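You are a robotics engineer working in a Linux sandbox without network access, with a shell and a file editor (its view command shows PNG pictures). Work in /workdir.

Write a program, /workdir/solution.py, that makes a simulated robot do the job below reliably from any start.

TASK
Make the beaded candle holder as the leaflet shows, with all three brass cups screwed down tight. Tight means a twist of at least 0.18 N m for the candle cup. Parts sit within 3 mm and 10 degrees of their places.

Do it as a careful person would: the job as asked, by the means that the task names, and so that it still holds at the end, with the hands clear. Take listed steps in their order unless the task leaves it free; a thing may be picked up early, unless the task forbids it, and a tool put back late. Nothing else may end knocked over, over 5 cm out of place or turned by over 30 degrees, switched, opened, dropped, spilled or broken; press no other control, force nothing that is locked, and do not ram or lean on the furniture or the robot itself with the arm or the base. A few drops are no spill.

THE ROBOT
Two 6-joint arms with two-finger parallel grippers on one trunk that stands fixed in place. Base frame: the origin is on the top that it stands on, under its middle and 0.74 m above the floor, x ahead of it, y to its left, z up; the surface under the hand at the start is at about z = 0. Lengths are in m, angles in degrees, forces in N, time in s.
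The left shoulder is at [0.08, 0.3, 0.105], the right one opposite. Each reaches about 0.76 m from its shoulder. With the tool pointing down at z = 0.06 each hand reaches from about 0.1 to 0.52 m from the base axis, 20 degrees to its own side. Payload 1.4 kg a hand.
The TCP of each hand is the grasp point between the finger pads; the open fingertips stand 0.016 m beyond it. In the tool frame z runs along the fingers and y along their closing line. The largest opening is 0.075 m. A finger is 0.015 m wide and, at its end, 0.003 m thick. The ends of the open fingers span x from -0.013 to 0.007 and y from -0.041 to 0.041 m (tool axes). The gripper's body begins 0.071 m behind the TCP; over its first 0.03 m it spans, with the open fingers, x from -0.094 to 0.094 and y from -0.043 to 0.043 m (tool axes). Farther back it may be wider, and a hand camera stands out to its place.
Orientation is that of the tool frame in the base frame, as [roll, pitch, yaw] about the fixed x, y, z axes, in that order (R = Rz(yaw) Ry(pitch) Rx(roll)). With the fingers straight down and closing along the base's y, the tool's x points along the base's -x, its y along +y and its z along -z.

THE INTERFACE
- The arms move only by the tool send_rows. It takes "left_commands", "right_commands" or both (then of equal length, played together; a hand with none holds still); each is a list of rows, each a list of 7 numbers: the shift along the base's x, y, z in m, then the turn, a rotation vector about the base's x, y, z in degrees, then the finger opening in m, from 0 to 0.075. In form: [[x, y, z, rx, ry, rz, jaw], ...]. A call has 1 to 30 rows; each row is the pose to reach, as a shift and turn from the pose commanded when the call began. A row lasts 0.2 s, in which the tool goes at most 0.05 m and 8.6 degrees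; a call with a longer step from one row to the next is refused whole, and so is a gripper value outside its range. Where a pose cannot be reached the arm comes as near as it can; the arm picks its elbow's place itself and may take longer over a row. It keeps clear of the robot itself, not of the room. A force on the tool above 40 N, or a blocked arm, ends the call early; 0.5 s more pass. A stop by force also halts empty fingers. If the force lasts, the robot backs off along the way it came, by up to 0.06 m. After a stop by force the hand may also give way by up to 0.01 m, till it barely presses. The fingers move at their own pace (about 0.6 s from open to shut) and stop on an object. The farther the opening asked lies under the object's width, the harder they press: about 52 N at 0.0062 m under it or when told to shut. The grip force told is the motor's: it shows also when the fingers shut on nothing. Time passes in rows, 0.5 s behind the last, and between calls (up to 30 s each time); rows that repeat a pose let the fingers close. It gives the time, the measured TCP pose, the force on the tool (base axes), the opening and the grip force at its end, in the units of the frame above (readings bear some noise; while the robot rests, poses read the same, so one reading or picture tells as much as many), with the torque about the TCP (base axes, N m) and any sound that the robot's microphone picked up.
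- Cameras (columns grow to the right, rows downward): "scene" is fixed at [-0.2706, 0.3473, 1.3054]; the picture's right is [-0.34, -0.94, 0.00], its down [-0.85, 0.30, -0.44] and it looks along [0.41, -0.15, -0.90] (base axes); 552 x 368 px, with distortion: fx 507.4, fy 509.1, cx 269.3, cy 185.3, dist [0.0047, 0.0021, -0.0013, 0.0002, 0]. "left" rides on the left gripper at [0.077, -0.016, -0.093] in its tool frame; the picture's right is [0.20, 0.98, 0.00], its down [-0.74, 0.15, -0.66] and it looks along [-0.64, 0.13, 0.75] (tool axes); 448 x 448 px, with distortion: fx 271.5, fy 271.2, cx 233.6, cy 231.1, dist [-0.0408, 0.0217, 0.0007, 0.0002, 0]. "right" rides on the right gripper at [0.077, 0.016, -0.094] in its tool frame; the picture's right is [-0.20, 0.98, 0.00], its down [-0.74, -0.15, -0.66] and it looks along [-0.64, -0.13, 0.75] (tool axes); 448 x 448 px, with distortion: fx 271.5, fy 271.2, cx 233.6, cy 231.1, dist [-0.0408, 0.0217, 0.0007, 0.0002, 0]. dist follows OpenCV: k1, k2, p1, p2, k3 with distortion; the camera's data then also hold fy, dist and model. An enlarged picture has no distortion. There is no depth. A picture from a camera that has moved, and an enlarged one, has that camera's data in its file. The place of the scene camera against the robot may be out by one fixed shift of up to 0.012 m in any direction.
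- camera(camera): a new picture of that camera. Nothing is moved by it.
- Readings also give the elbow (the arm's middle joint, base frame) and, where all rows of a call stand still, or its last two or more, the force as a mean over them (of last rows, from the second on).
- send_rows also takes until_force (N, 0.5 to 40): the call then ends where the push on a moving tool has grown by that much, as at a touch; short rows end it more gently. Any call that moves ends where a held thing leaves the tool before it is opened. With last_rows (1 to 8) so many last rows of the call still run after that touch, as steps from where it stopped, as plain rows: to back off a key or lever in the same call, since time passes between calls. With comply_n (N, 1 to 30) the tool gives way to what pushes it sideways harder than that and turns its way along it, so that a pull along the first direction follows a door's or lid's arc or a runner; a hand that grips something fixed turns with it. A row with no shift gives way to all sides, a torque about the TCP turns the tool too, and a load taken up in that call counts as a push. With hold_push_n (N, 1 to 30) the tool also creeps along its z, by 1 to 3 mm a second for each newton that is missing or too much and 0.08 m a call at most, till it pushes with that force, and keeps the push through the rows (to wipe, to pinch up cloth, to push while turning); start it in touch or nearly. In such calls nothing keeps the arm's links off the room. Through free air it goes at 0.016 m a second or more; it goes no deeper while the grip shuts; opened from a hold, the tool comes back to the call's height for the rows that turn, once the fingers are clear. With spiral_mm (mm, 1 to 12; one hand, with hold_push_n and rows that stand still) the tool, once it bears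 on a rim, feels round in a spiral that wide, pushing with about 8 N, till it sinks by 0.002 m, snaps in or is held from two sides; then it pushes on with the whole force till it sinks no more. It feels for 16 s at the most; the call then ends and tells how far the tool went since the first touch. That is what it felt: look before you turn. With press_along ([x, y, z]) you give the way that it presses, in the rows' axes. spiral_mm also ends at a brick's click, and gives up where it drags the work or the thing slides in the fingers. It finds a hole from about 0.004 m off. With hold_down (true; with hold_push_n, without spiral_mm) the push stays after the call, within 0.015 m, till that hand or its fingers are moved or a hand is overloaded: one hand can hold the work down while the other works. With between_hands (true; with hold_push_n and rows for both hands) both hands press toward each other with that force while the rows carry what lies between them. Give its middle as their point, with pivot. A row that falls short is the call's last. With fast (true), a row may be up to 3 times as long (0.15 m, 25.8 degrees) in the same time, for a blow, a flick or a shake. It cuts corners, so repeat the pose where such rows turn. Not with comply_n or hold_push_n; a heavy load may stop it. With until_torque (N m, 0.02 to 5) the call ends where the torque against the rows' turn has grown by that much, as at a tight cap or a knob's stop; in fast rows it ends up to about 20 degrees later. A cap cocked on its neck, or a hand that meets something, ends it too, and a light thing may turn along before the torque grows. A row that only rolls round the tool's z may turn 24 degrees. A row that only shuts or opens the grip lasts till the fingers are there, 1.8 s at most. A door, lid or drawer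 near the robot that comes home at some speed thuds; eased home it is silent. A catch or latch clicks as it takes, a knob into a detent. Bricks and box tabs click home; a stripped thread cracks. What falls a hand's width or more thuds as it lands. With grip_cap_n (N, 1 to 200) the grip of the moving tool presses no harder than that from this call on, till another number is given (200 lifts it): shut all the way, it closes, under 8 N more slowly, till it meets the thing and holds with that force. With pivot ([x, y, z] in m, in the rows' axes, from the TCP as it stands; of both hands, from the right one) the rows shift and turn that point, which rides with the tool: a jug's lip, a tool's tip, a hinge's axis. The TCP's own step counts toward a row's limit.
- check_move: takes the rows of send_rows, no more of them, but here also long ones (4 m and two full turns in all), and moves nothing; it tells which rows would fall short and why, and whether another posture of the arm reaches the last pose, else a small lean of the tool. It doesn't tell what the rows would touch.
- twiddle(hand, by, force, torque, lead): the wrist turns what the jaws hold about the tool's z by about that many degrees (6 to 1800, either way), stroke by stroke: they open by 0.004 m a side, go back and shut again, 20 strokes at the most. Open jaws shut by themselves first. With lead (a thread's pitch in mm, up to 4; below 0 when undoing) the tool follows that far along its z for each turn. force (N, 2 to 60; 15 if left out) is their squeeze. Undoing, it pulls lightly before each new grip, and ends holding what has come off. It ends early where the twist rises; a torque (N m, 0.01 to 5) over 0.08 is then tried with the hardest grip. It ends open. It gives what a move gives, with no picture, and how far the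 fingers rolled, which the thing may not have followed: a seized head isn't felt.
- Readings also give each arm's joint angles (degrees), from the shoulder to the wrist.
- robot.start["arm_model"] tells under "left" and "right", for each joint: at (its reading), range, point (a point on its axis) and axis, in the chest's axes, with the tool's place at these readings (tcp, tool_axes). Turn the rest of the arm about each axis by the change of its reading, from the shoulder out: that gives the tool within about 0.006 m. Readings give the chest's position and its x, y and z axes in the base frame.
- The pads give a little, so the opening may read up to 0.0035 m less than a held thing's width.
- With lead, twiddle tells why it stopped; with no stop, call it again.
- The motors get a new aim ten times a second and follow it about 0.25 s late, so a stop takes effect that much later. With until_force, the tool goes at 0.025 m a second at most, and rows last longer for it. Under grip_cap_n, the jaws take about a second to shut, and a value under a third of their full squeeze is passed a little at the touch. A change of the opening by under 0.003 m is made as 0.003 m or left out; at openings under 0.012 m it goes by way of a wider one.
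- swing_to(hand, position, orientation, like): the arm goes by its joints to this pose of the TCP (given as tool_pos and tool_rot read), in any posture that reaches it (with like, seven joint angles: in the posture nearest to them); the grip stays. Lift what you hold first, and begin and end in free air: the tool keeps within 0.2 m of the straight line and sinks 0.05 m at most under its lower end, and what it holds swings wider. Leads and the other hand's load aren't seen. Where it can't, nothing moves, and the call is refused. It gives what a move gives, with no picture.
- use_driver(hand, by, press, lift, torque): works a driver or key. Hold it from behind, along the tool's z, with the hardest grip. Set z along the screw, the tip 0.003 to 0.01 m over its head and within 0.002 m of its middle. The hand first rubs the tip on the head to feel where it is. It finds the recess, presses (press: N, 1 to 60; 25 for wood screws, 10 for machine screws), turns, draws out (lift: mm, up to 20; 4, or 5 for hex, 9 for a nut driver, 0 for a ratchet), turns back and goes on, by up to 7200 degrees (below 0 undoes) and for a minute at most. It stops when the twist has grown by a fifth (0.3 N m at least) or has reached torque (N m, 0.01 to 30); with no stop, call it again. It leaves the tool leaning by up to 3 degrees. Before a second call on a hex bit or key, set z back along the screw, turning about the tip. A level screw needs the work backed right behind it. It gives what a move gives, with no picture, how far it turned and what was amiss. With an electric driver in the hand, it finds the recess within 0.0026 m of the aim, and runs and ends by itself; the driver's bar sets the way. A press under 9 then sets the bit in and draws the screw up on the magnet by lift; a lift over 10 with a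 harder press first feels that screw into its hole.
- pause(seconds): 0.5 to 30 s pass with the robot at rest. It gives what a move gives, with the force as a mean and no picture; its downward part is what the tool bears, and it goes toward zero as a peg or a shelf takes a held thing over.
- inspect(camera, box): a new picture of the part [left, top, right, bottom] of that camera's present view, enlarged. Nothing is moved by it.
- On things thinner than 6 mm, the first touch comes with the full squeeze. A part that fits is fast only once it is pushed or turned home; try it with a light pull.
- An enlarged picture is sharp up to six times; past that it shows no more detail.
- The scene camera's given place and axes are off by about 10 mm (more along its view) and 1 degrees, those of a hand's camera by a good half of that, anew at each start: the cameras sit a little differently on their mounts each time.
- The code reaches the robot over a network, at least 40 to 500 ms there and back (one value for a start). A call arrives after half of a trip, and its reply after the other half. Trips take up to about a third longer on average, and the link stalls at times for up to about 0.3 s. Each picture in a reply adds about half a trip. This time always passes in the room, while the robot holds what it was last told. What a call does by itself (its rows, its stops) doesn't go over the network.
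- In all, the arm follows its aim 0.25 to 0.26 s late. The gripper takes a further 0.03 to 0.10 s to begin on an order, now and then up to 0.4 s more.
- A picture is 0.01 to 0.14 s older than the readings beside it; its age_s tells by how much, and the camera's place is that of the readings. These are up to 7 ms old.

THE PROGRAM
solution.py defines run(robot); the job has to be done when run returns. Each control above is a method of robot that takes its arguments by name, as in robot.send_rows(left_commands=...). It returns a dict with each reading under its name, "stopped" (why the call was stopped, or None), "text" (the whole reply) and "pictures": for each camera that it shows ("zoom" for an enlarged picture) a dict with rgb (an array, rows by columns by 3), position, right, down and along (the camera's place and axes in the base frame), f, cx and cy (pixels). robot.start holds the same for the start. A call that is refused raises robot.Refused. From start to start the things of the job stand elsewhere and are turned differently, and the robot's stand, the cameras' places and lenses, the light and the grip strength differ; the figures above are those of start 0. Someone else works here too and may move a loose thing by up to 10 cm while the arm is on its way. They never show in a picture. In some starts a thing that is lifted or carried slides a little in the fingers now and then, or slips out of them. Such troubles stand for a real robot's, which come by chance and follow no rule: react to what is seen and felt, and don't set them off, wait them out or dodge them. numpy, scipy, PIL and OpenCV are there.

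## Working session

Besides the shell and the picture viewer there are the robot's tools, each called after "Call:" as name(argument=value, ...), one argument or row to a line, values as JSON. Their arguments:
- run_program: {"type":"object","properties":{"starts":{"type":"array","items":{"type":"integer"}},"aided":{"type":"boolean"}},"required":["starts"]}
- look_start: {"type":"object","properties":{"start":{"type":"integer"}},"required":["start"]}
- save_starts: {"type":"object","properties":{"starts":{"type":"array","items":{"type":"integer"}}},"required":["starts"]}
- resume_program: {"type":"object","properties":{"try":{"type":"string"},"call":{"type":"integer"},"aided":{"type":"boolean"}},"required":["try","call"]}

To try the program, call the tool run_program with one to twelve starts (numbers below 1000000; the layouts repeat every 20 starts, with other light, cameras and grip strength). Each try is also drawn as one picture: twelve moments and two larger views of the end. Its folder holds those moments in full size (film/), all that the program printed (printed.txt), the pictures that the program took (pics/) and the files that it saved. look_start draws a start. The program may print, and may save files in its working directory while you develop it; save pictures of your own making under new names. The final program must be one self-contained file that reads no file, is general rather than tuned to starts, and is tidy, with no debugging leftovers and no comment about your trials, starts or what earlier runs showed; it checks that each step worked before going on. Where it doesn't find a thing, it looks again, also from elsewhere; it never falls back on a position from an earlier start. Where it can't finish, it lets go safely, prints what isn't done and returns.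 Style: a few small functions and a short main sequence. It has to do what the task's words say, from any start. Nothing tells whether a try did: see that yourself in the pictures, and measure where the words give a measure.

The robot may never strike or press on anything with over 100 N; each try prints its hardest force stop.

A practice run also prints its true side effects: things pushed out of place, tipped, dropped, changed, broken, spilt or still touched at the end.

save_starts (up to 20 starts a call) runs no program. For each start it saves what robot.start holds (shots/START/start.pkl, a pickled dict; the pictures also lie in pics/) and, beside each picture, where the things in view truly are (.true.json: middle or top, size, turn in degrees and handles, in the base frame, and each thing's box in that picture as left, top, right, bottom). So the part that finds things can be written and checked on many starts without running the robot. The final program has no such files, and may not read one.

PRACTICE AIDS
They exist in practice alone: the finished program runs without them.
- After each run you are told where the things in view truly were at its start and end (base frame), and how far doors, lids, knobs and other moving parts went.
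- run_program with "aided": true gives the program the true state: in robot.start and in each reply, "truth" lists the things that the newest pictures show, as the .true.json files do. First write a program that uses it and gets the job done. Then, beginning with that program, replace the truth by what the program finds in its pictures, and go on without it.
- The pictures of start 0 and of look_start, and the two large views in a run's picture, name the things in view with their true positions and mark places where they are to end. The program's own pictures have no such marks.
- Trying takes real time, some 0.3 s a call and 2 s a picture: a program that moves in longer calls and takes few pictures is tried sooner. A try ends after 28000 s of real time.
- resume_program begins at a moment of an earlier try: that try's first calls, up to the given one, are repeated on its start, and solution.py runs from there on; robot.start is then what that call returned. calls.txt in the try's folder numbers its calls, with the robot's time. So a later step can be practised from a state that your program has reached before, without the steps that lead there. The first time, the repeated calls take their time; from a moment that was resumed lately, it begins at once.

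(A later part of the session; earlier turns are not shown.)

```bash
cd /workdir && wc -l src/* dev/*.py && cat dev/build.sh && cat src/10_base.py src/20_calib.py
```

```text
   341 src/10_base.py
   227 src/20_calib.py
   198 src/25_parts.py
   140 src/30_bench.py
    65 src/35_find.py
   126 src/40_survey.py
   147 src/50_plan.py
   143 src/60_handle.py
   198 src/70_assemble.py
    72 src/80_main.py
    29 dev/e1.py
    43 dev/e2.py
    19 dev/e3.py
    34 dev/e4.py
     7 dev/e5.py
     9 dev/e6.py
    36 dev/e7.py
    18 dev/e8.py
    13 dev/e9.py
    12 dev/fast.py
    30 dev/kin.py
    70 dev/lib.py
    71 dev/log.py
    13 dev/mont.py
    35 dev/off.py
    25 dev/sum.py
    10 dev/t1.py
    55 dev/t10.py
    12 dev/t11.py
     5 dev/t12.py
     6 dev/t13.py
    24 dev/t14.py
    24 dev/t15.py
    41 dev/t16.py
    47 dev/t17.py
    11 dev/t18.py
    15 dev/t19.py
    15 dev/t2.py
    13 dev/t20.py
    28 dev/t21.py
    27 dev/t22.py
     8 dev/t23.py
    12 dev/t24.py
     6 dev/t25.py
    15 dev/t26.py
    21 dev/t27.py
    21 dev/t28.py
    18 dev/t29.py
    94 dev/t3.py
    17 dev/t4.py
    50 dev/t5.py
    29 dev/t6.py
    13 dev/t7.py
    21 dev/t8.py
    18 dev/t9.py
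    17 dev/wrap.py
    46 dev/x.py
  2860 total
#!/bin/bash
# build.sh [extra files]: src/*.py + extras -> solution.py
cd /workdir; cat src/*.py "$@" > solution.py; python -m pyflakes solution.py 2>/dev/null | head; python -m py_compile solution.py
"""Makes the beaded candle holder: threads ten beads onto three rods and screws on three cups.

Lengths are in m, angles in degrees. A pose is a 4 x 4 matrix.
"""
import itertools

import cv2
import numpy as np
from scipy.optimize import least_squares

X, Y, Z = np.eye(3)


class Trouble(Exception):
    """A step did not work."""


# ---------------------------------------------------------------- geometry

def unit(v):
    return v / (np.linalg.norm(v, axis=-1, keepdims=True) + 1e-12)


def turn(degrees):
    """Pose that turns by a rotation vector."""
    pose = np.eye(4)
    pose[:3, :3] = cv2.Rodrigues(np.radians(np.asarray(degrees, float)))[0]
    return pose


def shift(by):
    pose = np.eye(4)
    pose[:3, 3] = by
    return pose


def rotation_vector(pose):
    return np.degrees(cv2.Rodrigues(np.ascontiguousarray(pose[:3, :3]))[0].ravel())


def apply(pose, points):
    return np.asarray(points) @ pose[:3, :3].T + pose[:3, 3]


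def inverse(pose):
    return np.linalg.inv(pose)


def bearing(v):
    return np.degrees(np.arctan2(v[1], v[0]))


def angle_between(a, b):
    return np.degrees(np.arccos(np.clip(unit(a) @ unit(b), -1, 1)))


def gap(a, b):
    """Distance between the origins of two poses."""
    return np.linalg.norm(a[:3, 3] - b[:3, 3])


def beyond(points, half):
    """How far points lie outside a box about the origin."""
    return (abs(points) - half).max(-1)


def between(a, b, share):
    """Pose part of the way from a to b."""
    pose = turn(rotation_vector(b @ inverse(a)) * share) @ a
    pose[:3, 3] = a[:3, 3] + (b[:3, 3] - a[:3, 3]) * share
    return pose


def attitude(heading, lean):
    """Fingers down, then leaning ahead by lean, the camera behind them."""
    return turn(Z * heading) @ turn(Y * (180 - lean))


# ---------------------------------------------------------------- kinematics

SHOULDER = {"left": np.array([0.06, 0.3, 0.0]), "right": np.array([0.06, -0.3, 0.0])}
LINKS = [((0.02, 0, 0.105), Y, 0), ((0, 0, 0.264), Y, -90), ((0.245, 0, 0.06), Y, -90), ((0, 0, -0.074), X, 0)]
WRIST_TO_TCP = np.array([0.044, 0, 0.1662])
JOINT_RANGE = np.array([[-140, 140], [-88, 118], [2, 175], [-88, 87], [-88, 88], [-118, 118]])


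def forward(q):
    """Tool pose, from the arm's own base, for six joint angles."""
    pose = turn(Z * q[0])
    for angle, (link, axis, zero) in zip(q[1:], LINKS):
        pose = pose @ shift(link) @ turn(axis * (angle + zero))
    return pose @ turn(Y * 180) @ turn(Z * q[5]) @ shift(WRIST_TO_TCP)


def backward(pose):
    """Joint angles for a tool pose given from the arm's own base; NaN beyond its reach."""
    wrist = apply(pose, -WRIST_TO_TCP)
    swing = bearing(wrist)
    local = turn(Z * -swing) @ pose
    side = np.degrees(np.arcsin(np.clip(local[1, 2], -1, 1)))
    lean = np.arctan2(local[0, 2], -local[2, 2])
    rest = inverse(turn(Y * -np.degrees(lean)) @ turn(X * side) @ turn(Y * 180)) @ local
    out = np.hypot(*wrist[:2]) - 0.02 - 0.074 * np.sin(lean)
    up = wrist[2] - 0.105 + 0.074 * np.cos(lean)
    a, b, c = 0.264, np.hypot(0.245, 0.06), np.hypot(out, up)
    if not 0.05 < c < a + b - 0.002:
        return np.full(6, np.nan)
    shoulder = np.degrees(np.arctan2(out, up) - np.arccos((a * a + c * c - b * b) / (2 * a * c)))
    elbow = 180 - np.degrees(np.arccos((a * a + b * b - c * c) / (2 * a * b)) - np.arctan2(0.06, 0.245))
    return np.array([swing, shoulder, elbow, 180 - shoulder - elbow - np.degrees(lean), side, bearing(rest[:2, 0])])


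def joint_room(q):
    """Degrees left to the nearest joint limit."""
    room = np.minimum(q - JOINT_RANGE[:, 0], JOINT_RANGE[:, 1] - q).min()
    return -90.0 if np.isnan(room) else room


# ---------------------------------------------------------------- pictures

class View:
    """A picture from a hand camera, with the arm's posture at that moment."""

    def __init__(self, arm, picture):
        self.arm, self.q, self.opening, self.load = arm, arm.joints(), arm.opening(), arm.load
        self.rgb = picture["rgb"].astype(np.float32)
        self.focal = np.array([picture["f"], picture.get("fy", picture["f"])])
        self.middle = np.array([picture["cx"], picture["cy"]]) - 0.5  # counted from the first pixel's middle
        self.dist = np.array(picture.get("dist", np.zeros(5)), float)
        given = shift(picture["position"])
        given[:3, :3] = np.column_stack([picture["right"], picture["down"], picture["along"]])
        self.given_mount = inverse(arm.read_pose()) @ given

    def mount(self):
        """The camera's pose on the tool."""
        return shift(self.arm.error[11:14]) @ self.given_mount @ turn(self.arm.error[14:17])

    def tool(self):
        return self.arm.pose_at(self.q)

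    def camera(self):
        return self.tool() @ self.mount()

    def project(self, points, camera=None):
        """Pixels of points; those outside the lens's field land far off the picture."""
        local = apply(inverse(self.camera() if camera is None else camera), points)
        xy = np.clip(local[..., :2] / np.maximum(local[..., 2:], 1e-4), -3, 3)
        k1, k2, p1, p2, _ = self.dist
        r2 = (xy ** 2).sum(-1, keepdims=True)
        xy = xy * (1 + k1 * r2 + k2 * r2 ** 2 + 2 * (xy @ [p2, p1])[..., None]) + r2 * [p2, p1]
        return xy * self.focal + self.middle

    def ray(self, pixel):
        lens = np.array([[self.focal[0], 0, self.middle[0]], [0, self.focal[1], self.middle[1]], [0, 0, 1]])
        xy = cv2.undistortPoints(np.array([[pixel]], float), lens, self.dist).ravel()
        return self.camera()[:3, :3] @ unit(np.append(xy, 1))

    def on_level(self, pixel, height):
        """Where the ray through a pixel meets a level plane."""
        eye, ray = self.camera()[:3, 3], self.ray(pixel)
        return eye + ray * (height - eye[2]) / min(ray[2], -1e-3)

    def open_sight(self, margin=0.002):
        """Mask of the pixels that neither the hand nor what it holds hides."""
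        mask = np.ones(self.rgb.shape[:2], np.uint8)
        for piece in hand_outline(self.opening, margin) + ([self.load.points()] if self.load else []):
            cv2.fillConvexPoly(mask, cv2.convexHull(self.project(piece, self.mount()).astype(np.int32)), 0)
        return cv2.erode(mask, np.ones((7, 7)), borderValue=0).astype(np.float32)


def sample(image, pixels):
    """Values of an image at an array of pixel positions; 0 outside."""
    shape = pixels.shape[:-1] + image.shape[2:]
    if not pixels.size:
        return np.zeros(shape)
    grid = np.float32(pixels).reshape(len(pixels), -1, 2)
    return cv2.remap(image, grid[..., 0], grid[..., 1], cv2.INTER_LINEAR).reshape(shape)


def blur(image, sigma):
    return cv2.GaussianBlur(image, (0, 0), sigma)


def tint(view, weights):
    """A colour difference relative to the brightness."""
    rgb = blur(view.rgb, 0.8)
    return (rgb @ np.float32(weights)) / (rgb.mean(2) + 10)


GREEN, YELLOW = (-0.5, 1, -0.5), (0.7, 0.3, -1)

# Cross sections of a finger: z, least x, thickness.
FINGER = [(0.016, -0.005, 0.003), (-0.005, -0.025, 0.008), (-0.03, -0.046, 0.019), (-0.048, -0.094, 0.04),
          (-0.062, -0.098, 0.04)]
FINGER_EDGE = 0.007


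def hand_outline(opening, margin):
    """Corner points of convex pieces that make up the fingers and the palm, in the tool frame."""
    pieces = [np.array(list(itertools.product((-0.098, 0.01), (-0.07, 0.07), (-0.058, -0.09))))]
    for side, pair in itertools.product((-1, 1), zip(FINGER, FINGER[1:])):
        pieces.append(np.array([(x, side * (opening / 2 + y), z + margin) for z, least, thick in pair
                                for x in (least - margin, FINGER_EDGE + margin) for y in (-margin, thick + margin)]))
    return pieces


# ---------------------------------------------------------------- an arm

WIDE = 0.075
SWING_PLAY = 0.11  # the first joint trails its motor by this much


class Arm:
    """One arm, driven in true poses. Its error holds the joint offsets (6), the shift (3) and tilt (2)
    of its base, and the shift (3) and turn (3) of the camera on its mount."""

    def __init__(self, robot, hand):
        self.robot, self.hand, self.reply = robot, hand, robot.start
        self.error, self.swing = np.zeros(17), 0.0
        self.jaw = min(self.opening(), WIDE)
        self.load = None  # the part in the fingers, with its pose in the tool's frame
        self.wide_view = View(self, robot.start["pictures"][hand])

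    def opening(self):
        return self.reply[self.hand + "_opening"]

    def force(self):
        return np.array(self.reply[self.hand + "_wrist_force"])

    def read_pose(self):
        roll, pitch, yaw = self.reply[self.hand + "_tool_rot"]
        return shift(self.reply[self.hand + "_tool_pos"]) @ turn(Z * yaw) @ turn(Y * pitch) @ turn(X * roll)

    def joints(self):
        q = backward(shift(-SHOULDER[self.hand]) @ self.read_pose())
        q[0] = self.swing = np.clip(self.swing, q[0] - SWING_PLAY, q[0] + SWING_PLAY)
        return q

    def base(self):
        return shift(SHOULDER[self.hand] + self.error[6:9]) @ turn([*self.error[9:11], 0])

    def pose_at(self, q):
        return self.base() @ forward(q + self.error[:6])

    def joints_for(self, pose):
        return backward(inverse(self.base()) @ pose) - self.error[:6]

    def pose(self):
        return self.pose_at(self.joints())

    def look(self):
        return View(self, self.robot.camera(camera=self.hand)["pictures"][self.hand])

    def close_up(self, point, width):
        """An enlarged picture of a given width round a point in the tool's frame."""
        wide, mount = self.wide_view, self.wide_view.mount()
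        size = np.clip(width * wide.focal[0] / np.linalg.norm(point - mount[:3, 3]), 75, 300)
        corner = np.clip(wide.project(point, mount) - size / 2, 0, len(wide.rgb) - size)
        box = [int(edge) for edge in (*corner, *(corner.astype(int) + int(size)))]
        return View(self, self.robot.inspect(camera=self.hand, box=box)["pictures"]["zoom"])

    def send(self, rows, **options):
        try:
            self.reply = self.robot.send_rows(**{self.hand + "_commands": np.asarray(rows).tolist()}, **options)
        except self.robot.Refused as refusal:
            raise Trouble(f"a move was refused: {refusal}")
        return self.reply["stopped"]

    def play(self, postures, **options):
        """Goes through postures, one a row. Tells why it was stopped, if it was."""
        if min(map(joint_room, postures)) < -2:
            raise Trouble("a pose is out of reach")
        postures = [q for a, b in zip([self.joints(), *postures], postures) for q in self.arc(a, b, 0.04, 7.5)]
        origin = shift(SHOULDER[self.hand]) @ forward(self.joints())
        for first in range(0, len(postures), 22):
            poses = [shift(SHOULDER[self.hand]) @ forward(q) for q in postures[first:first + 22]]
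            rows = [[*(pose - origin)[:3, 3], *rotation_vector(pose @ inverse(origin)), self.jaw] for pose in poses]
            stopped, origin = self.send(rows, **options), poses[-1]
            log(short=self.reply["text"])
            if stopped:
                return stopped
            if gap(self.read_pose(), origin) > 0.025:
                raise Trouble("the arm fell short")

    def go(self, postures):
        """Goes through postures in free air."""
        if self.play(postures + postures[-1:] * 2):
            raise Trouble("the arm was stopped on its way: " + self.reply["stopped"])

    def steps(self, start, goal, stride, swing=6):
        a, b = self.pose_at(start), self.pose_at(goal)
        count = max(gap(a, b) / stride, np.linalg.norm(rotation_vector(b @ inverse(a))) / swing,
                    abs(goal - start).max() / swing, 1)
        return np.linspace(0, 1, int(np.ceil(count)) + 1)[1:]

    def line(self, start, pose, stride=0.015):
        """Postures along a straight line from the posture start."""
        goal = self.joints_for(pose)
        if joint_room(goal) < -5:
            return [goal]
        return [self.joints_for(between(self.pose_at(start), pose, s)) for s in self.steps(start, goal, stride)]

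    def arc(self, start, goal, stride=0.025, swing=6):
        """Postures that turn all joints evenly."""
        if joint_room(goal) < -5:
            return [goal]
        return [start + (goal - start) * s for s in self.steps(start, goal, stride, swing)]

    def glide(self, pose, stride=0.015, **options):
        postures = self.line(self.joints(), pose, stride)
        return self.play(postures + postures[-1:], **options)

    def settle(self, pose, within, tries=3):
        """Takes out what friction and sag leave between the hand and a pose. The height may be 2 mm off."""
        for _ in range(tries):
            off = (self.pose() - pose)[:3, 3]
            level = abs(off[2]) < 0.002
            if level and np.hypot(*off[:2]) < within and abs(rotation_vector(pose @ inverse(self.pose()))).max() < 0.7:
                break
            self.glide(shift(Z * off[2] * (0.7 if level else 0.3)) @ pose)

    def lower(self, pose, stride=0.002):
        """Goes slowly down to a pose, and once more where it stays a little above it."""
        for _ in range(2):
            stopped = self.glide(pose, stride, until_force=25)
            log("  lower", (self.pose() - pose)[:3, 3] * 1e3, self.force(), (stopped or "")[:60])
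            if stopped or not 0.0015 < (self.pose() - pose)[2, 3] < 0.004:
                break

    def lift(self, height):
        """Raises the hand; it leans ahead where the wrist cannot bend enough."""
        poses = [shift(Z * height) @ self.pose() @ turn(Y * -lean) for lean in range(0, 31, 2)]
        self.glide(max(poses, key=lambda pose: min(joint_room(self.joints_for(pose)), 0)), 0.01)

    def set_jaw(self, jaw, force=200):
        self.jaw = jaw
        self.send([[0, 0, 0, 0, 0, 0, jaw]] * 4, grip_cap_n=force)

    def polar(self, swing, reach, height, lean, twist=0):
        """Pose by its direction and distance from the arm's base."""
        return self.base() @ turn(Z * swing) @ shift([reach, 0, height]) @ attitude(twist, lean)


# ---------------------------------------------------------------- the foot, and calibrating on it

BOARD_TOP, FOOT_TOP = 0.012, 0.032
FOOT_HALF, FELT_HALF, BOARD_HALF = np.array([0.0375, 0.13]), np.array([0.127, 0.307]), np.array([0.13, 0.31])
RODS = np.array([[0, 0.09, 0.095], [0, 0, 0.116], [0, -0.09, 0.161]])  # tips: short, middle, long
ROD_RADIUS = 0.003
FINGERTIP = np.array([0.006, 0.00165, 0.015])  # the corner that is uppermost in the hand's picture
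ERROR_SPREAD = np.array([1, 1, 1.5, 4, 1.5, 4, 0.02, 0.02, 0.01, 1, 1, 0.007, 0.007, 0.007, 0.6, 0.6, 0.6])


def level_pose(place):
    """Pose of something flat on the table, from its x, y and turn."""
    return shift([place[0], place[1], 0]) @ turn(Z * place[2])


def rectangle(half, height, spacing):
    """Points round a rectangle, their outward directions and their distance from the nearest corner."""
    points, outward = [], []
    for axis, side in itertools.product((0, 1), (-1, 1)):
        for along in np.arange(-half[1 - axis] + 0.006, half[1 - axis] - 0.005, spacing):
            points.append(np.roll([side * half[axis], along], axis).tolist() + [height])
            outward.append(side * np.eye(3)[axis])
    return np.array(points), np.array(outward)


def across(view, camera, points, along, toward):
    """Pixels of points on edges that run along given directions, and the edges' normals in the picture."""
    pixels = view.project(points, camera)
    normals = unit(view.project(points + along * 1e-3, camera) - pixels)[:, ::-1] * [-1, 1]
    side = ((view.project(points + toward * 1e-3, camera) - pixels) * normals).sum(1)
    return pixels, normals * np.where(side < 0, -1, 1)[:, None]


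def profile(image, pixels, normals, offsets):
    """An image's values at offsets along each normal."""
    return sample(image, pixels[:, None] + normals[:, None] * np.atleast_2d(offsets)[..., None])


def colour_step(view, pixels, normals, width=2.0):
    """How far along each normal the colour is halfway from one side's to the other's."""
    colours = profile(view.rgb, pixels, normals, np.linspace(-width, width, 17))
    before, after = colours[:, :3].mean(1, keepdims=True), colours[:, -3:].mean(1, keepdims=True)
    share = ((colours - before) * (after - before)).sum(2) / (((after - before) ** 2).sum(2) + 1e-6)
    return (0.5 - np.clip(share, -0.2, 1.2).mean(1)) * 2.125 * width


class Marks:
    """Points of a thing (in its own frame) and the lines in a picture on which they were found."""

    def __init__(self, view, points, pixels, normals, found):
        self.view, self.points, self.pixels, self.normals = view, points[found], pixels[found], normals[found]

    def within(self, mask):
        return Marks(self.view, self.points, self.pixels, self.normals, sample(mask, self.pixels) > 0.99)

    def misfit(self, pose, camera):
        return ((self.view.project(apply(pose, self.points), camera) - self.pixels) * self.normals).sum(1)


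def best_offsets(score, offsets, least):
    best = score.argmax(1)
    return offsets[best, None], (score.max(1) > least) & (best > 0) & (best < len(offsets) - 1)


def felt_marks(view, pose, points, to_felt, reach):
    """Finds where the green felt begins along the given edges."""
    to_felt = to_felt @ pose[:3, :3].T
    pixels, normals = across(view, view.camera(), apply(pose, points), np.cross(Z, to_felt), to_felt)
    offsets, green = np.arange(-reach, reach + 0.1, 0.25), tint(view, GREEN)
    rise = profile(green, pixels, normals, offsets + 1.5) - profile(green, pixels, normals, offsets - 1.5)
    offset, found = best_offsets(rise * (profile(green, pixels, normals, offsets + 3) > 0.05), offsets, 0.04)
    pixels = pixels + normals * offset
    pixels += normals * colour_step(view, pixels, normals)[:, None]
    return Marks(view, points, pixels, normals, found & (sample(view.open_sight(), pixels) > 0.99))


def foot_marks(view, pose, reach):
    points, outward = rectangle(FOOT_HALF, FOOT_TOP - 0.0005, 0.006)
    facing = ((apply(inverse(pose), view.camera()[:3, 3]) - points) * outward).sum(1) > 0
    points[facing] += Z * (BOARD_TOP + 0.002 - FOOT_TOP) - outward[facing] * 0.0008
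    return felt_marks(view, pose, points, outward, reach)


def board_marks(view, pose, reach):
    points, outward = rectangle(FELT_HALF, BOARD_TOP, 0.015)
    return felt_marks(view, pose, points, -outward, reach)


def rod_marks(view, pose, reach, covered=(FOOT_TOP,) * 3):
    """Finds the middle of the rods above the heights up to which they are covered."""
    points = np.array([[x, y, z] for (x, y, tip), low in zip(RODS, covered)
                       for z in np.arange(tip - 0.002, min(low + 0.002, tip - 0.003), -0.003)])
    world, camera = apply(pose, points), view.camera()
    pixels, normals = across(view, camera, world, Z, camera[:3, 0])
    half = np.linalg.norm(view.project(world + unit(np.cross(Z, world - camera[:3, 3])) * ROD_RADIUS) - pixels, axis=1)
    half, offsets, yellow = half[:, None], np.arange(-reach, reach + 0.1, 0.25), tint(view, YELLOW)
    sides = [profile(yellow, pixels, normals * s, s * offsets + half - 1.2)
             - profile(yellow, pixels, normals * s, s * offsets + half + 1.2) for s in (-1, 1)]
    offset, found = best_offsets(sides[0] + sides[1] - abs(sides[0] - sides[1]) / 2, offsets, 0.25)
    pixels = pixels + normals * offset
    pixels += normals * sum(colour_step(view, pixels + s * normals * half, normals, 1.6) for s in (-1, 1))[:, None] / 2
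    return Marks(view, points, pixels, normals, found & (sample(view.open_sight(), pixels) > 0.99))


CELL = 0.002
PLAN = np.stack(np.meshgrid(np.arange(0.04, 0.66, CELL), np.arange(-0.4, 0.72, CELL), indexing="ij"), -1)


def from_above(views, heights, rate, sight=lambda view: view.open_sight(0.008)):
    """A plan of the table: the mean of what rate makes of each picture, near pictures counting most."""
    points, total, count = np.dstack([PLAN, heights + np.zeros(PLAN.shape[:2])]), 0, 0.05
    for view in views:
        pixels = view.project(points)
        weight = (sample(sight(view), pixels) > 0.99) * 0.1 / ((points - view.camera()[:3, 3]) ** 2).sum(-1)
        total, count = total + weight[..., None] * np.atleast_3d(sample(rate(view), pixels)), count + weight[..., None]
    return np.float32(total / count)


def best_place(plan, pattern, turns, near=None, within=0.05):
    """The score and the x, y and turn at which a plan is highest in the first zone of a pattern
    and lowest in the others."""
    grid, best = np.stack(np.meshgrid(*[np.arange(-130, 131) * CELL] * 2, indexing="ij"), -1), (0, None)
    for angle in turns:
        high, *lows = (zone / zone.sum() for zone in pattern(grid @ turn(Z * angle)[:2, :2]))
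        score = cv2.filter2D(plan, -1, np.float32(high - np.mean(lows, axis=0)), borderType=cv2.BORDER_CONSTANT)
        if near is not None:
            score *= np.linalg.norm(PLAN - near[:2], axis=-1) < within
        cell = np.unravel_index(score.argmax(), score.shape)
        best = max(best, (score[cell], np.array([*PLAN[cell], angle])), key=lambda entry: entry[0])
    return best


def spot_foot(views, turns=range(-12, 13, 3), near=None, within=0.05):
    """Rough place of the foot: a gap of its size in the felt."""
    def pattern(grid):
        outside = beyond(grid, FOOT_HALF)
        return (outside > 0.004) & (outside < 0.03), outside < 0

    felt = from_above(views, (BOARD_TOP + FOOT_TOP) / 2, lambda view: np.clip(tint(view, GREEN) / 0.04 - 1.3, -1, 1))
    score, place = best_place(felt, pattern, turns, near, within)
    return place if score > 0.9 else None


def fingertip_marks(arm):
    """Opens the fingers in steps and finds their tips as what is darker than in the other pictures."""
    views = []
    for jaw in (0.016, 0.038, 0.06):
        arm.set_jaw(jaw)
        views.append(arm.close_up(Z * 0.012, 0.11))
    return fingertips_in(views)


def fingertips_in(views):
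    greys = [blur(view.rgb.mean(2), 0.8) for view in views]
    behind, found = np.max(greys, axis=0), []
    for view, grey in zip(views, greys):
        dark = cv2.morphologyEx(np.uint8(grey < 0.78 * behind), cv2.MORPH_OPEN, np.ones((3, 3)))
        points = (FINGERTIP + Y * view.opening / 2) * [[1, -1, 1], [1, 1, 1]]
        guess = view.project(points, view.mount())
        upward = unit(view.project(points.mean(0) + Z * 0.002, view.mount()) - guess.mean(0))
        count, labels, stats, _ = cv2.connectedComponentsWithStats(dark)
        tips = []
        for label in (n for n in range(1, count) if stats[n, cv2.CC_STAT_AREA] > 300):
            pixels = np.argwhere(labels == label)[:, ::-1]
            height = pixels @ upward
            tips.append(pixels[height > height.max() - 2.5].mean(0) + upward)
        pairs = [np.array(pair) for pair in itertools.permutations(tips, 2)
                 if np.linalg.norm(pair[1] - pair[0] - guess[1] + guess[0]) < 0.15 * np.ptp(guess[:, 0]) + 3]
        if pairs:
            found.append((view, points, min(pairs, key=lambda pair: np.linalg.norm(pair - guess))))
    return found


def robust_fit(misfit, start, spread, tolerance, begin=None, steps=6):
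    """Least squares that discounts stray marks and keeps each value near its start by its spread."""
    x, unit_step = (start if begin is None else begin) - start, np.eye(len(start)) * 1e-3
    x = x / spread
    for _ in range(steps):
        here = misfit(start + x * spread)
        slope = np.column_stack([(misfit(start + (x + d) * spread) - here) / 1e-3 for d in unit_step])
        weight = 1 / (tolerance ** 2 + here ** 2)
        change = np.linalg.solve(slope.T @ (slope * weight[:, None]) + np.eye(len(x)), -slope.T @ (weight * here) - x)
        x += change
        if abs(change).max() < 1e-3:
            break
    return start + x * spread


def calibrate(arms, views, tips, foot):
    """Fits the errors of the arms, and the places of the foot and the board, to all the pictures."""
    def unpack(values):
        for arm, error in zip(arms, values[6:].reshape(-1, 17)):
            arm.error = error
        return level_pose(values[:3]), level_pose(values[:3] + values[3:6])

    def misfit(values, marks):
        poses = unpack(values)
        parts = [3 * (view.project(points, view.mount()) - pixels).ravel() for view, points, pixels in tips]
        for view, things in marks:
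            camera = view.camera()
            parts += [found.misfit(poses[which], camera) for which, found in things]
        return np.concatenate(parts)

    start = np.concatenate([foot, np.zeros(3 + 17 * len(arms))])
    spread = np.concatenate([[0.1, 0.1, 10, 0.01, 0.01, 2], *[ERROR_SPREAD] * len(arms)])
    values = robust_fit(lambda v: misfit(v, []), start, spread, 5)
    marks = [(view, [(0, rough_foot_marks(view, foot))]) for view in views]
    for tolerance, reach in ((12, 12), (8, 7), (4, 4), (3, 2.5), (3, 0)):
        values = robust_fit(lambda v: misfit(v, marks), start, spread, tolerance, begin=values)
        foot_pose, board_pose = unpack(values)
        if reach:
            marks = [(view, [(0, foot_marks(view, foot_pose, reach)), (0, rod_marks(view, foot_pose, reach)),
                             (1, board_marks(view, board_pose, reach))]) for view in views]
    left = misfit(values, marks)
    return foot_pose, board_pose, len(left), np.median(abs(left))


def rough_foot_marks(view, foot):
    """Marks on the foot's outline, wherever near the given place this one picture shows it."""
    place = spot_foot([view], near=foot, within=0.07)
    points, outward = rectangle(FOOT_HALF, FOOT_TOP, 0.02)
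    pose = level_pose(foot if place is None else place)
    outward = outward @ pose[:3, :3].T
    pixels, normals = across(view, view.camera(), apply(pose, points), np.cross(Z, outward), outward)
    return Marks(view, points, pixels, normals, (sample(view.open_sight(), pixels) > 0.99) & (place is not None))
```

```bash
cd /workdir && cat src/25_parts.py src/30_bench.py src/35_find.py
```

```text
# ---------------------------------------------------------------- the parts, and fitting them to a picture

def rings(outline, count=40):
    """Points on circles about the z axis, given by their radii and heights."""
    angles = np.arange(count) * 2 * np.pi / count
    return np.array([(r * np.cos(a), r * np.sin(a), z) for r, z in outline for a in angles])


class Kind:
    """A sort of part: round about its z axis, with its origin half way up. It consists of convex pieces,
    the top one first, and shows rims (radius, height). Its colour is a mean and a spread of colour_code."""

    def __init__(self, name, pieces, rims, colour, grip_width, grip_height, pad):
        self.name, self.pieces, self.rims, self.colour = name, [rings(p) for p in pieces], rims, np.array(colour)
        self.grip_width, self.grip_height, self.pad = grip_width, grip_height, np.array(pad)
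        self.points = np.vstack(self.pieces)
        self.radius, self.height = self.points[:, 0].max(), np.ptp(self.points[:, 2])
        self.bulk = np.linalg.norm(self.points, axis=1).max()

    def grip(self, lean):
        """The tool's pose on the part."""
        return shift(Z * self.grip_height) @ attitude(0, lean) @ shift(-self.pad)


HOLE = [(0.0047, 0), (0.0037, 0.001)]  # radius and depth of the two ends of its chamfer


def bead(name, radius, face, height, colour, levels=np.sin(np.linspace(-np.pi / 2, np.pi / 2, 13))):
    outline = [(np.sqrt(radius ** 2 - (radius ** 2 - face ** 2) * s ** 2), s * height / 2) for s in levels]
    return Kind(name, [outline], [(r, side * (height / 2 - depth)) for side in (-1, 1) for r, depth in HOLE], colour,
                2 * radius, 0, (0, 0, max(0.007, 0.019 - 0.4 * height)))


KINDS = LARGE, SMALL, DISC, ROUND, FACETED, CUP = (
    bead("large bead", 0.019, 0.0094, 0.033, [(0.17, 0.23, 0), (0.1, 0.12, 0.6)]),
    bead("small bead", 0.013, 0.0076, 0.021, [(0.5, 0.45, -0.2), (0.16, 0.22, 0.7)]),
    bead("disc bead", 0.018, 0.0135, 0.016, [(-0.02, -0.02, 0.55), (0.09, 0.09, 0.25)]),
    bead("round bead", 0.015, 0.0075, 0.026, [(-0.8, -0.08, -0.2), (0.28, 0.12, 0.7)]),
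    bead("faceted bead", 0.0156, 0.0086, 0.024, [(-0.03, -0.12, -0.9), (0.09, 0.1, 0.45)], (-1, -0.4, 0.4, 1)),
    Kind("candle cup", [[(0.0138, 0.018), (0.0138, -0.0044)], [(0.0215, -0.0029), (0.0215, -0.0054)],
                        [(0.008, -0.0054), (0.008, -0.018)]], [(0.0138, 0.018), (0.0117, 0.018)],
         [(0.22, 0.9, -0.5), (0.18, 0.42, 1)], 0.0276, 0.012, (-0.002, 0, 0.007)))

SHORT, MIDDLE, LONG = range(3)
ORDER = [(LARGE, SHORT), (LARGE, MIDDLE), (LARGE, LONG), (SMALL, SHORT), (DISC, MIDDLE), (ROUND, LONG),
         (ROUND, MIDDLE), (DISC, LONG), (FACETED, LONG), (SMALL, LONG), (CUP, SHORT), (CUP, MIDDLE), (CUP, LONG)]


class Part:
    def __init__(self, kind, pose):
        self.kind, self.pose = kind, pose

    def points(self):
        return apply(self.pose, self.kind.points)


def pointing(axis):
    """A turn that takes the z axis to the given one."""
    return turn(Z * bearing(axis)) @ turn(Y * angle_between(Z, axis))


def tilt_of(pose):
    return angle_between(pose[:3, 2], Z)


def loop_marks(points, pixels, spacing):
    """Evenly spaced points along a closed convex line in a picture, with its outward normals."""
    closed = np.vstack([np.hstack([points, pixels])] * 2)[:len(points) + 1]
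    way = np.append(0, np.cumsum(np.linalg.norm(np.diff(closed[:, 3:], axis=0), axis=1)))
    stops = np.arange(spacing / 2, way[-1], spacing)
    leg = np.searchsorted(way, stops) - 1
    step = closed[leg + 1] - closed[leg]
    marks = closed[leg] + step * ((stops - way[leg]) / (way[leg + 1] - way[leg]))[:, None]
    normals = unit(step[:, :2:-1] * [1, -1])
    return marks[:, :3], normals * np.sign(((marks[:, 3:] - pixels.mean(0)) * normals).sum(1))[:, None]


def crossing(tensors, normals):
    """By how much the picture changes more along each normal than across it."""
    xx, xy, yy = np.moveaxis(tensors, -1, 0)
    nx, ny = normals[:, :1], normals[:, 1:]
    along = np.maximum(xx * nx * nx + 2 * xy * nx * ny + yy * ny * ny, 0)
    return np.sqrt(along) - np.sqrt(np.maximum(xx + yy - along, 0))


class Sight:
    """A picture made ready for fitting parts to its edges. Poses are given in the tool's frame."""

    def __init__(self, view):
        self.view, self.mount = view, view.mount()
        rgb = blur(view.rgb, 0.9)
        gx, gy = (cv2.Sobel(rgb, cv2.CV_32F, *order) / 8 / (blur(rgb, 4) + 15) for order in ((1, 0), (0, 1)))
        self.tensor = np.dstack([(gx * gx).mean(2), (gx * gy).mean(2), (gy * gy).mean(2)])
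        self.coarse = blur(self.tensor, view.focal[0] / 400)

    def pixels(self, pose, points):
        return self.view.project(apply(pose, points), self.mount)

    def scale(self, pose):
        """Pixels to a metre at the part."""
        return self.view.focal[0] / gap(pose, self.mount)

    def edges(self, kind, pose):
        """Points on the edges that a part shows, and the edges' normals in the picture."""
        eye, spacing = apply(inverse(pose), self.mount[:3, 3]), 0.002 * self.scale(pose)
        found, nearer = [], []
        for piece in kind.pieces[::1 if eye[2] > 0 else -1]:
            pixels = self.pixels(pose, piece)
            hull = cv2.convexHull(np.float32(pixels), returnPoints=False).ravel()
            points, normals = loop_marks(piece[hull], pixels[hull], spacing)
            pixels, free = self.pixels(pose, points), np.ones(len(points), bool)
            for their_pixels, their_normals in nearer:
                free &= ((pixels[:, None] - their_pixels) * their_normals).sum(2).max(1, initial=0) > spacing / 4
            nearer.append((pixels, normals))
            found.append((points[free], normals[free]))
        for radius, z in kind.rims:
            if (eye[2] - z) * np.sign(z) > 0.1 * np.linalg.norm(eye):
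                points = rings([(radius, z)], 24)
                points, normals = loop_marks(points, self.pixels(pose, points), spacing * (0.4 + 40 * radius))
                sunk = kind.height / 2 - abs(z) > 1e-4
                shown = (points[:, :2] @ eye[:2] < radius * abs(eye[2] - z)) | (not sunk)
                found.append((points[shown], normals[shown]))
        points, normals = map(np.vstack, zip(*found))
        shown = ~self.behind_finger(apply(pose, points))
        return points[shown], normals[shown]

    def behind_finger(self, points):
        eye, hidden = self.mount[:3, 3], False
        for x in (FINGER_EDGE, 0, -0.01, -0.02):
            share = np.minimum((x - eye[0]) / (points[:, :1] - eye[0]), 1)
            x, y, z = (eye + (points - eye) * share).T
            beyond_face = abs(y) - self.view.opening / 2
            hidden |= (x < FINGER_EDGE + 1e-4) & (z < 0.017 + np.minimum(0, x + 0.005)) & (beyond_face > 0)\
                & (beyond_face < 0.004 + 0.35 * (0.016 - z))
        return hidden

    def strength(self, pixels, normals, offsets):
        """How clearly an edge runs across each normal at the offsets along it."""
        return crossing(profile(self.tensor, pixels, normals, offsets), normals)

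    def marks(self, kind, pose, reach):
        """The clearest edge within reach of each of the part's edge points."""
        points, normals = self.edges(kind, pose)
        pixels, reach = self.pixels(pose, points), max(reach * self.scale(pose), 1.5)
        offsets = np.linspace(-reach, reach, 2 * int(reach * 1.5) + 3)
        strength = self.strength(pixels, normals, offsets)
        best = (np.sqrt(np.maximum(strength, 0)) * (1 - 0.5 * (offsets / reach) ** 2))[:, 1:-1].argmax(1) + 1
        before, peak, after = (strength[np.arange(len(best)), best + n] for n in (-1, 0, 1))
        finer = np.clip((after - before) / (2 * np.maximum(2 * peak - before - after, 1e-6)), -1, 1)
        pixels = pixels + normals * (offsets[best] + finer * (offsets[1] - offsets[0]))[:, None]
        return Marks(self.view, points, pixels, normals, peak > 0.006)

    def fit(self, kind, start, spread, reaches):
        """Moves a pose, by about its spread in x, y, z and about x and y, till the edges agree."""
        def moved(values):
            return start @ shift(values[:3]) @ turn([*values[3:], 0])

        values = np.zeros(5)
        for reach in reaches:
            marks, scale = self.marks(kind, moved(values), reach), self.scale(start)
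            if len(marks.points) > 8:
                values = robust_fit(lambda v: marks.misfit(moved(v), self.mount) / scale, np.zeros(5), spread,
                                    max(reach / 3, 0.4 / scale), begin=values, steps=2)
        return moved(values)

    def slide(self, kind, pose, span):
        """Slides a pose across the line of sight to where its edges agree best. Gives that agreement too."""
        points, normals = self.edges(kind, pose)
        step = np.linspace(-span, span, 2 * int(span / 0.001) + 1)
        shifts = np.stack(np.meshgrid(step, step), -1).reshape(-1, 2)
        pixels = self.pixels(pose, points)[:, None] + shifts * self.scale(pose)
        agreement = (np.minimum(crossing(sample(self.coarse, pixels), normals) / 0.02, 1) - 0.3).sum(0)
        best = agreement.argmax()
        return agreement[best], shift(self.mount[:3, :2] @ shifts[best]) @ pose

    def evidence(self, kind, pose):
        """How clearly each of the part's edge points lies on an edge, from 0 to 1."""
        points, normals = self.edges(kind, pose)
        slack = max(0.5, 0.0002 * self.scale(pose))
        strength = self.strength(self.pixels(pose, points), normals, [-slack, 0, slack]).max(1)
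        return np.maximum(strength, 0) / (np.maximum(strength, 0) + 0.012)

    def search(self, kind, guesses, span, spread):
        """The pose that fits best, starting from several guesses, and the share of its edges that are seen."""
        rough = sorted((self.slide(kind, guess, span) for guess in guesses), key=lambda entry: -entry[0])
        poses = [self.fit(kind, pose, spread, (0.002, 0.0015, 0.001, 0.0006)) for _, pose in rough[:10]]
        best = max(poses, key=lambda pose: (self.evidence(kind, pose) - 0.35).sum())
        best = self.fit(kind, best, spread, (0.0006, 0.0005))
        return best, self.evidence(kind, best).sum() / max(len(self.edges(kind, best)[0]), 30)


def all_turns(kind, count=140):
    """Turns that point a part's axis every way, upright first. A bead's two ends are alike."""
    z, angle = np.linspace(1, -1, count), np.arange(count) * np.pi * (3 - 5 ** 0.5)
    axes = np.column_stack([np.sqrt(1 - z * z) * np.cos(angle), np.sqrt(1 - z * z) * np.sin(angle), z])
    return [pointing(axis) for axis in axes if kind is CUP or axis[2] > -0.02]


# ---------------------------------------------------------------- the table, and keeping clear of what is on it

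SIDE = {"left": 1, "right": -1}
TRAVEL_HEIGHT = 0.24
REST = {"left": (60, 0.2, 0.24, 21), "right": (0, 0.2, 0.24, 21)}  # swing, reach, height and lean of an idle hand
LEAFLET_HALF, LEAFLET_SLOPE = 0.21, 0.68  # half its width, and how far it leans back for its height


def hand_spheres(arm, opening):
    """Rows of x, y, z and radius that cover the hand and its camera, in the tool frame."""
    rows = [(x, y, -0.075, 0.014) for x in np.linspace(-0.086, -0.002, 6) for y in np.linspace(-0.05, 0.05, 7)]
    rows += [(0.09 - 0.105 * s, -0.018 * SIDE[arm.hand], -0.106 - 0.019 * s, 0.019 - 0.008 * s)
             for s in np.linspace(0, 1, 7)]
    for z in (0.016, 0.01, 0.003, -0.005, -0.016, -0.03, -0.039, -0.048):
        least, thick = (np.interp(-z, -np.array(FINGER)[:, 0], np.array(FINGER)[:, n]) for n in (1, 2))
        rows += [(x, side * (opening / 2 + y), z, 0) for side in (-1, 1) for y in (0, thick)
                 for x in np.linspace(least, FINGER_EDGE, 2 + int((FINGER_EDGE - least) / 0.012))]
    return np.array(rows)


def arm_links(arm, q):
    """Spheres that cover the base and upper arm at a posture, and the centres of some round forearm and wrist."""
    true = q + arm.error[:6]
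    shoulder = arm.base() @ turn(Z * true[0]) @ shift(LINKS[0][0])
    elbow = shoulder @ turn(Y * true[1]) @ shift(LINKS[1][0])
    bend = apply(elbow @ turn(Y * (true[2] - 90)), LINKS[2][0])
    wrist = apply(arm.pose_at(q), [-WRIST_TO_TCP, Z * 0.05 - WRIST_TO_TCP])
    upper = np.vstack([np.linspace([*arm.base()[:3, 3], 0.061], [*apply(arm.base(), Z * 0.1), 0.061], 8),
                       np.linspace([*shoulder[:3, 3], 0.04], [*elbow[:3, 3], 0.04], 12)])
    return upper, np.vstack([np.linspace(elbow[:3, 3], bend, 6), wrist])


class Bench:
    """Both arms, and what is known of the things on the table."""

    def __init__(self, robot):
        self.arms = [Arm(robot, hand) for hand in SHOULDER]
        self.foot = self.board = self.leaflet = None
        self.loose, self.stacks = [], [[], [], []]
        self.tried = []  # the grasps that were tried for the present part

    def ground(self, points):
        """Height of the foot, the board or the table under points."""
        foot, board = (np.asarray(points)[..., :2] @ pose[:2, :2] - pose[:2, 3] @ pose[:2, :2]
                       for pose in (self.foot, self.board))
        return np.where(beyond(foot, FOOT_HALF) < 0, FOOT_TOP, BOARD_TOP * (beyond(board, BOARD_HALF) < 0))

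    def stack_top(self, rod):
        return FOOT_TOP + sum(kind.height for kind in self.stacks[rod])

    def stacked(self):
        """The parts on the rods, with their poses on the foot."""
        return [Part(kind, shift([x, y, FOOT_TOP + sum(k.height for k in stack[:n]) + kind.height / 2]))
                for (x, y, _), stack in zip(RODS, self.stacks) for n, kind in enumerate(stack)]

    def posts(self, ignore):
        """Upright cylinders round what stands on the table: x, y, radius and height."""
        rows = [(0, 0, 0.05, 2)] + [(*arm.base()[:2, 3], 0.045, 0.12) for arm in self.arms]
        rows += [(*part.pose[:2, 3], part.kind.bulk, part.pose[2, 3] + part.kind.bulk)
                 for part in self.loose if part not in ignore]
        for rod, tip in enumerate(apply(self.foot, RODS)):
            rows.append((*tip[:2], ROD_RADIUS, tip[2]))
            if rod not in ignore and self.stacks[rod]:
                rows.append((*tip[:2], CUP.radius, self.stack_top(rod)))
        return np.array(rows)

    def distance(self, points, ignore=()):
        """How far points are at least from what stands on the table, but for some parts or stacks."""
        posts = self.posts(ignore)
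        aside = np.linalg.norm(points[:, None, :2] - posts[:, :2], axis=2) - posts[:, 2]
        to_posts = np.maximum(aside, points[:, 2:] - posts[:, 3]).min(1)
        to_foot = beyond(apply(inverse(self.foot), points), [*FOOT_HALF, FOOT_TOP])
        to_plates = beyond(abs(points) - SHOULDER["left"], [0.045, 0.105, 0.025])
        x, y, z = apply(inverse(self.leaflet), points).T
        to_leaflet = np.max([0.8 * (LEAFLET_SLOPE * z - x) - 0.005, abs(y) - LEAFLET_HALF - 0.005, z - 0.27], axis=0)
        x, y, z = (points - self.board[:3, 3]).T
        to_care_kit = np.max([0.8 * (LEAFLET_SLOPE * z - x), y + 0.485, z - 0.27], axis=0)
        return np.min([to_posts, to_foot, to_plates, to_leaflet, to_care_kit], axis=0)

    def in_the_open(self, place):
        """Whether a loose part could lie at a place on the ground."""
        return self.distance(place[None] + Z * 0.008, self.loose)[0] > 0.006 and place[1] > self.board[1, 3] - 0.48

    def clearance(self, arm, q, hand, ignore=()):
        """The arm's least distances from the things and from the ground, with the given spheres as its hand."""
        upper, forearm = arm_links(arm, q)
        centres = np.vstack([apply(arm.pose_at(q), hand[:, :3]), forearm])
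        radii = np.append(hand[:, 3], [0.042] * len(forearm))
        to_own_arm = (np.linalg.norm(centres[:len(hand), None] - upper[:, :3], axis=2) - upper[:, 3]).min(1) - hand[:, 3]
        to_things = np.minimum(self.distance(centres, ignore), SIDE[arm.hand] * centres[:, 1] + 0.24) - radii
        to_ground = np.minimum(centres[:, 2], beyond(apply(inverse(self.board), centres), [*BOARD_HALF, BOARD_TOP]))
        return min(to_things.min(), to_own_arm.min()), (to_ground - radii).min()


def raised(arm, q, reach=0.44):
    """A posture high over the one given, no farther out than reach."""
    out = arm.pose_at(q)[:2, 3] - arm.base()[:2, 3]
    for lean in range(14, 50, 3):
        high = arm.joints_for(arm.polar(q[0], np.clip(np.linalg.norm(out), 0.2, reach), TRAVEL_HEIGHT, lean))
        if joint_room(high) > 1:
            break
    return np.array([q[0], *high[1:4], q[4] / 2, q[5]])


def free_way(bench, arm, goal):
    """Postures along the simplest way to a pose that keeps well clear of everything."""
    start, end = arm.joints(), arm.joints_for(goal)
    tip = [*arm.load.pose[:3, 3], arm.load.kind.bulk] if arm.load else [0, 0, 0.012, 0.01]
    hand = np.vstack([hand_spheres(arm, arm.opening()), tip])

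    def room(q):
        return min(bench.clearance(arm, q, hand)) if joint_room(q) > -2 else -1

    def level_with(q, other):
        return arm.joints_for(shift(Z * (arm.pose_at(other) - arm.pose_at(q))[2, 3]) @ arm.pose_at(q))

    up, down = raised(arm, start), raised(arm, end)
    near, far = raised(arm, start, 0.2), raised(arm, end, 0.2)
    needed, ways = min(0.025, room(start), room(end)) - 0.003, []
    for vias in ([], [level_with(end, start)], [level_with(start, end)], [up], [down], [up, down], [near, far],
                 [up, near, far, down]):
        stops = [start, *vias, end]
        if min(map(joint_room, stops)) > -2:
            postures = [q for a, b in zip(stops, stops[1:]) for q in arm.arc(a, b)]
            ways.append((min(needed, *map(room, postures)), -len(vias), postures))
            if ways[-1][0] >= needed:
                return postures
    if not ways or max(way[0] for way in ways) < 0.005:
        raise Trouble("there is no free way")
    return max(ways, key=lambda way: way[:2])[2]


def travel(bench, arm, goal):
    """Takes a hand through free air to a pose, with the other hand out of the way."""
    for other in bench.arms:
        if other is not arm and gap(other.pose(), other.polar(*REST[other.hand])) > 0.04:
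            other.go(free_way(bench, other, other.polar(*REST[other.hand])))
    arm.go(free_way(bench, arm, goal))


# ---------------------------------------------------------------- finding things

GROUND_COLOURS = np.array([[(-0.045, -0.06, 0), (0.07, 0.07, 0.25)], [(-0.2, 0.01, -0.05), (0.1, 0.07, 0.3)]])


def colour_code(view):
    """For each pixel, logarithms of red to green, of green to blue and of its brightness to the table's."""
    red, green, blue = np.moveaxis(np.log(blur(view.rgb, 0.8) + 8), -1, 0)
    light, pixels = (red + green + blue) / 3, view.project(np.insert(PLAN[30:200:8, 80:480:8], 2, 0, axis=-1))
    table = sample(light, pixels)[sample(view.open_sight(), pixels) > 0.99]
    return np.dstack([red - green, green - blue, light - np.median(table if len(table) else light)])


def likeness(view):
    """For each pixel, how likely it shows each kind of part."""
    colours, code = np.array([kind.colour for kind in KINDS] + list(GROUND_COLOURS)), colour_code(view)
    odds = np.exp(-0.5 * (((code[:, :, None] - colours[:, 0]) / colours[:, 1]) ** 2).sum(-1))
    return np.float32(odds / (odds.sum(-1, keepdims=True) + 0.02))[..., :len(KINDS)]


def spot_leaflet(bench, views):
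    """Where the leaflet's white lower edge stands behind the board."""
    def pattern(grid):
        x, y = grid[..., 0], abs(grid[..., 1]) - LEAFLET_HALF
        strip = (x > 0.002) & (x < 0.02)
        return strip & (y < 0), (x > -0.016) & (x < -0.002) & (y < 0), strip & (y > 0.004) & (y < 0.04)

    white = from_above(views, 0.004, lambda view: np.clip(colour_code(view)[..., 2] / 0.2 - 0.5, -1, 1))
    behind = apply(bench.board, X * 0.17)
    score, place = best_place(white, pattern, range(-6, 7, 2), behind, 0.12)
    return level_pose(place if score > 0.3 else [*behind[:2], 0])


def cover(view, mask, points):
    """Clears those pixels of a mask that show the convex body round some points."""
    ahead = points[apply(inverse(view.camera()), points)[:, 2] > 0.02]
    if len(ahead):
        cv2.fillConvexPoly(mask, cv2.convexHull(view.project(ahead).astype(np.int32)), 0)


def table_sight(bench, view):
    """Mask of the pixels that show neither the hand, nor the leaflet, nor the rods with what is on them."""
    sheet = [(z * LEAFLET_SLOPE - 0.003, y, z) for y in np.linspace(-0.215, 0.215, 12) for z in np.linspace(0, 0.27, 8)]
    mask = view.open_sight(0.004)
    cover(view, mask, apply(bench.leaflet, sheet))
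    for rod, tip in enumerate(apply(bench.foot, RODS)):
        cover(view, mask, tip + rings([(0.005, FOOT_TOP - tip[2]), (0.005, 0.002)], 8))
        if bench.stacks[rod]:
            cover(view, mask, tip + rings([(0.023, FOOT_TOP - tip[2]), (0.023, bench.stack_top(rod) - tip[2])], 8))
    return mask


def spot_parts(bench, views):
    """Patches that have the colour and size of a part: their clearness, kind and place, the clearest first."""
    ground, found = bench.ground(PLAN), []
    plan = from_above(views, ground + 0.015, likeness, lambda view: table_sight(bench, view))
    for kind, layer in zip(KINDS, np.moveaxis(plan, -1, 0)):
        layer = blur(layer.copy(), 0.45 * kind.radius / CELL) - blur(layer.copy(), 1.5 * kind.radius / CELL)
        peaks = (layer == cv2.dilate(layer, np.ones((17, 17)))) & (layer > 0.15)
        found += [(layer[i, j], kind, np.array([*PLAN[i, j], ground[i, j]])) for i, j in np.argwhere(peaks)]
    found = [entry for entry in sorted(found, key=lambda entry: -entry[0]) if bench.in_the_open(entry[2])]
    return [entry for n, entry in enumerate(found)
            if all(np.linalg.norm(entry[2] - other[2]) > 0.022 for other in found[:n])]
```

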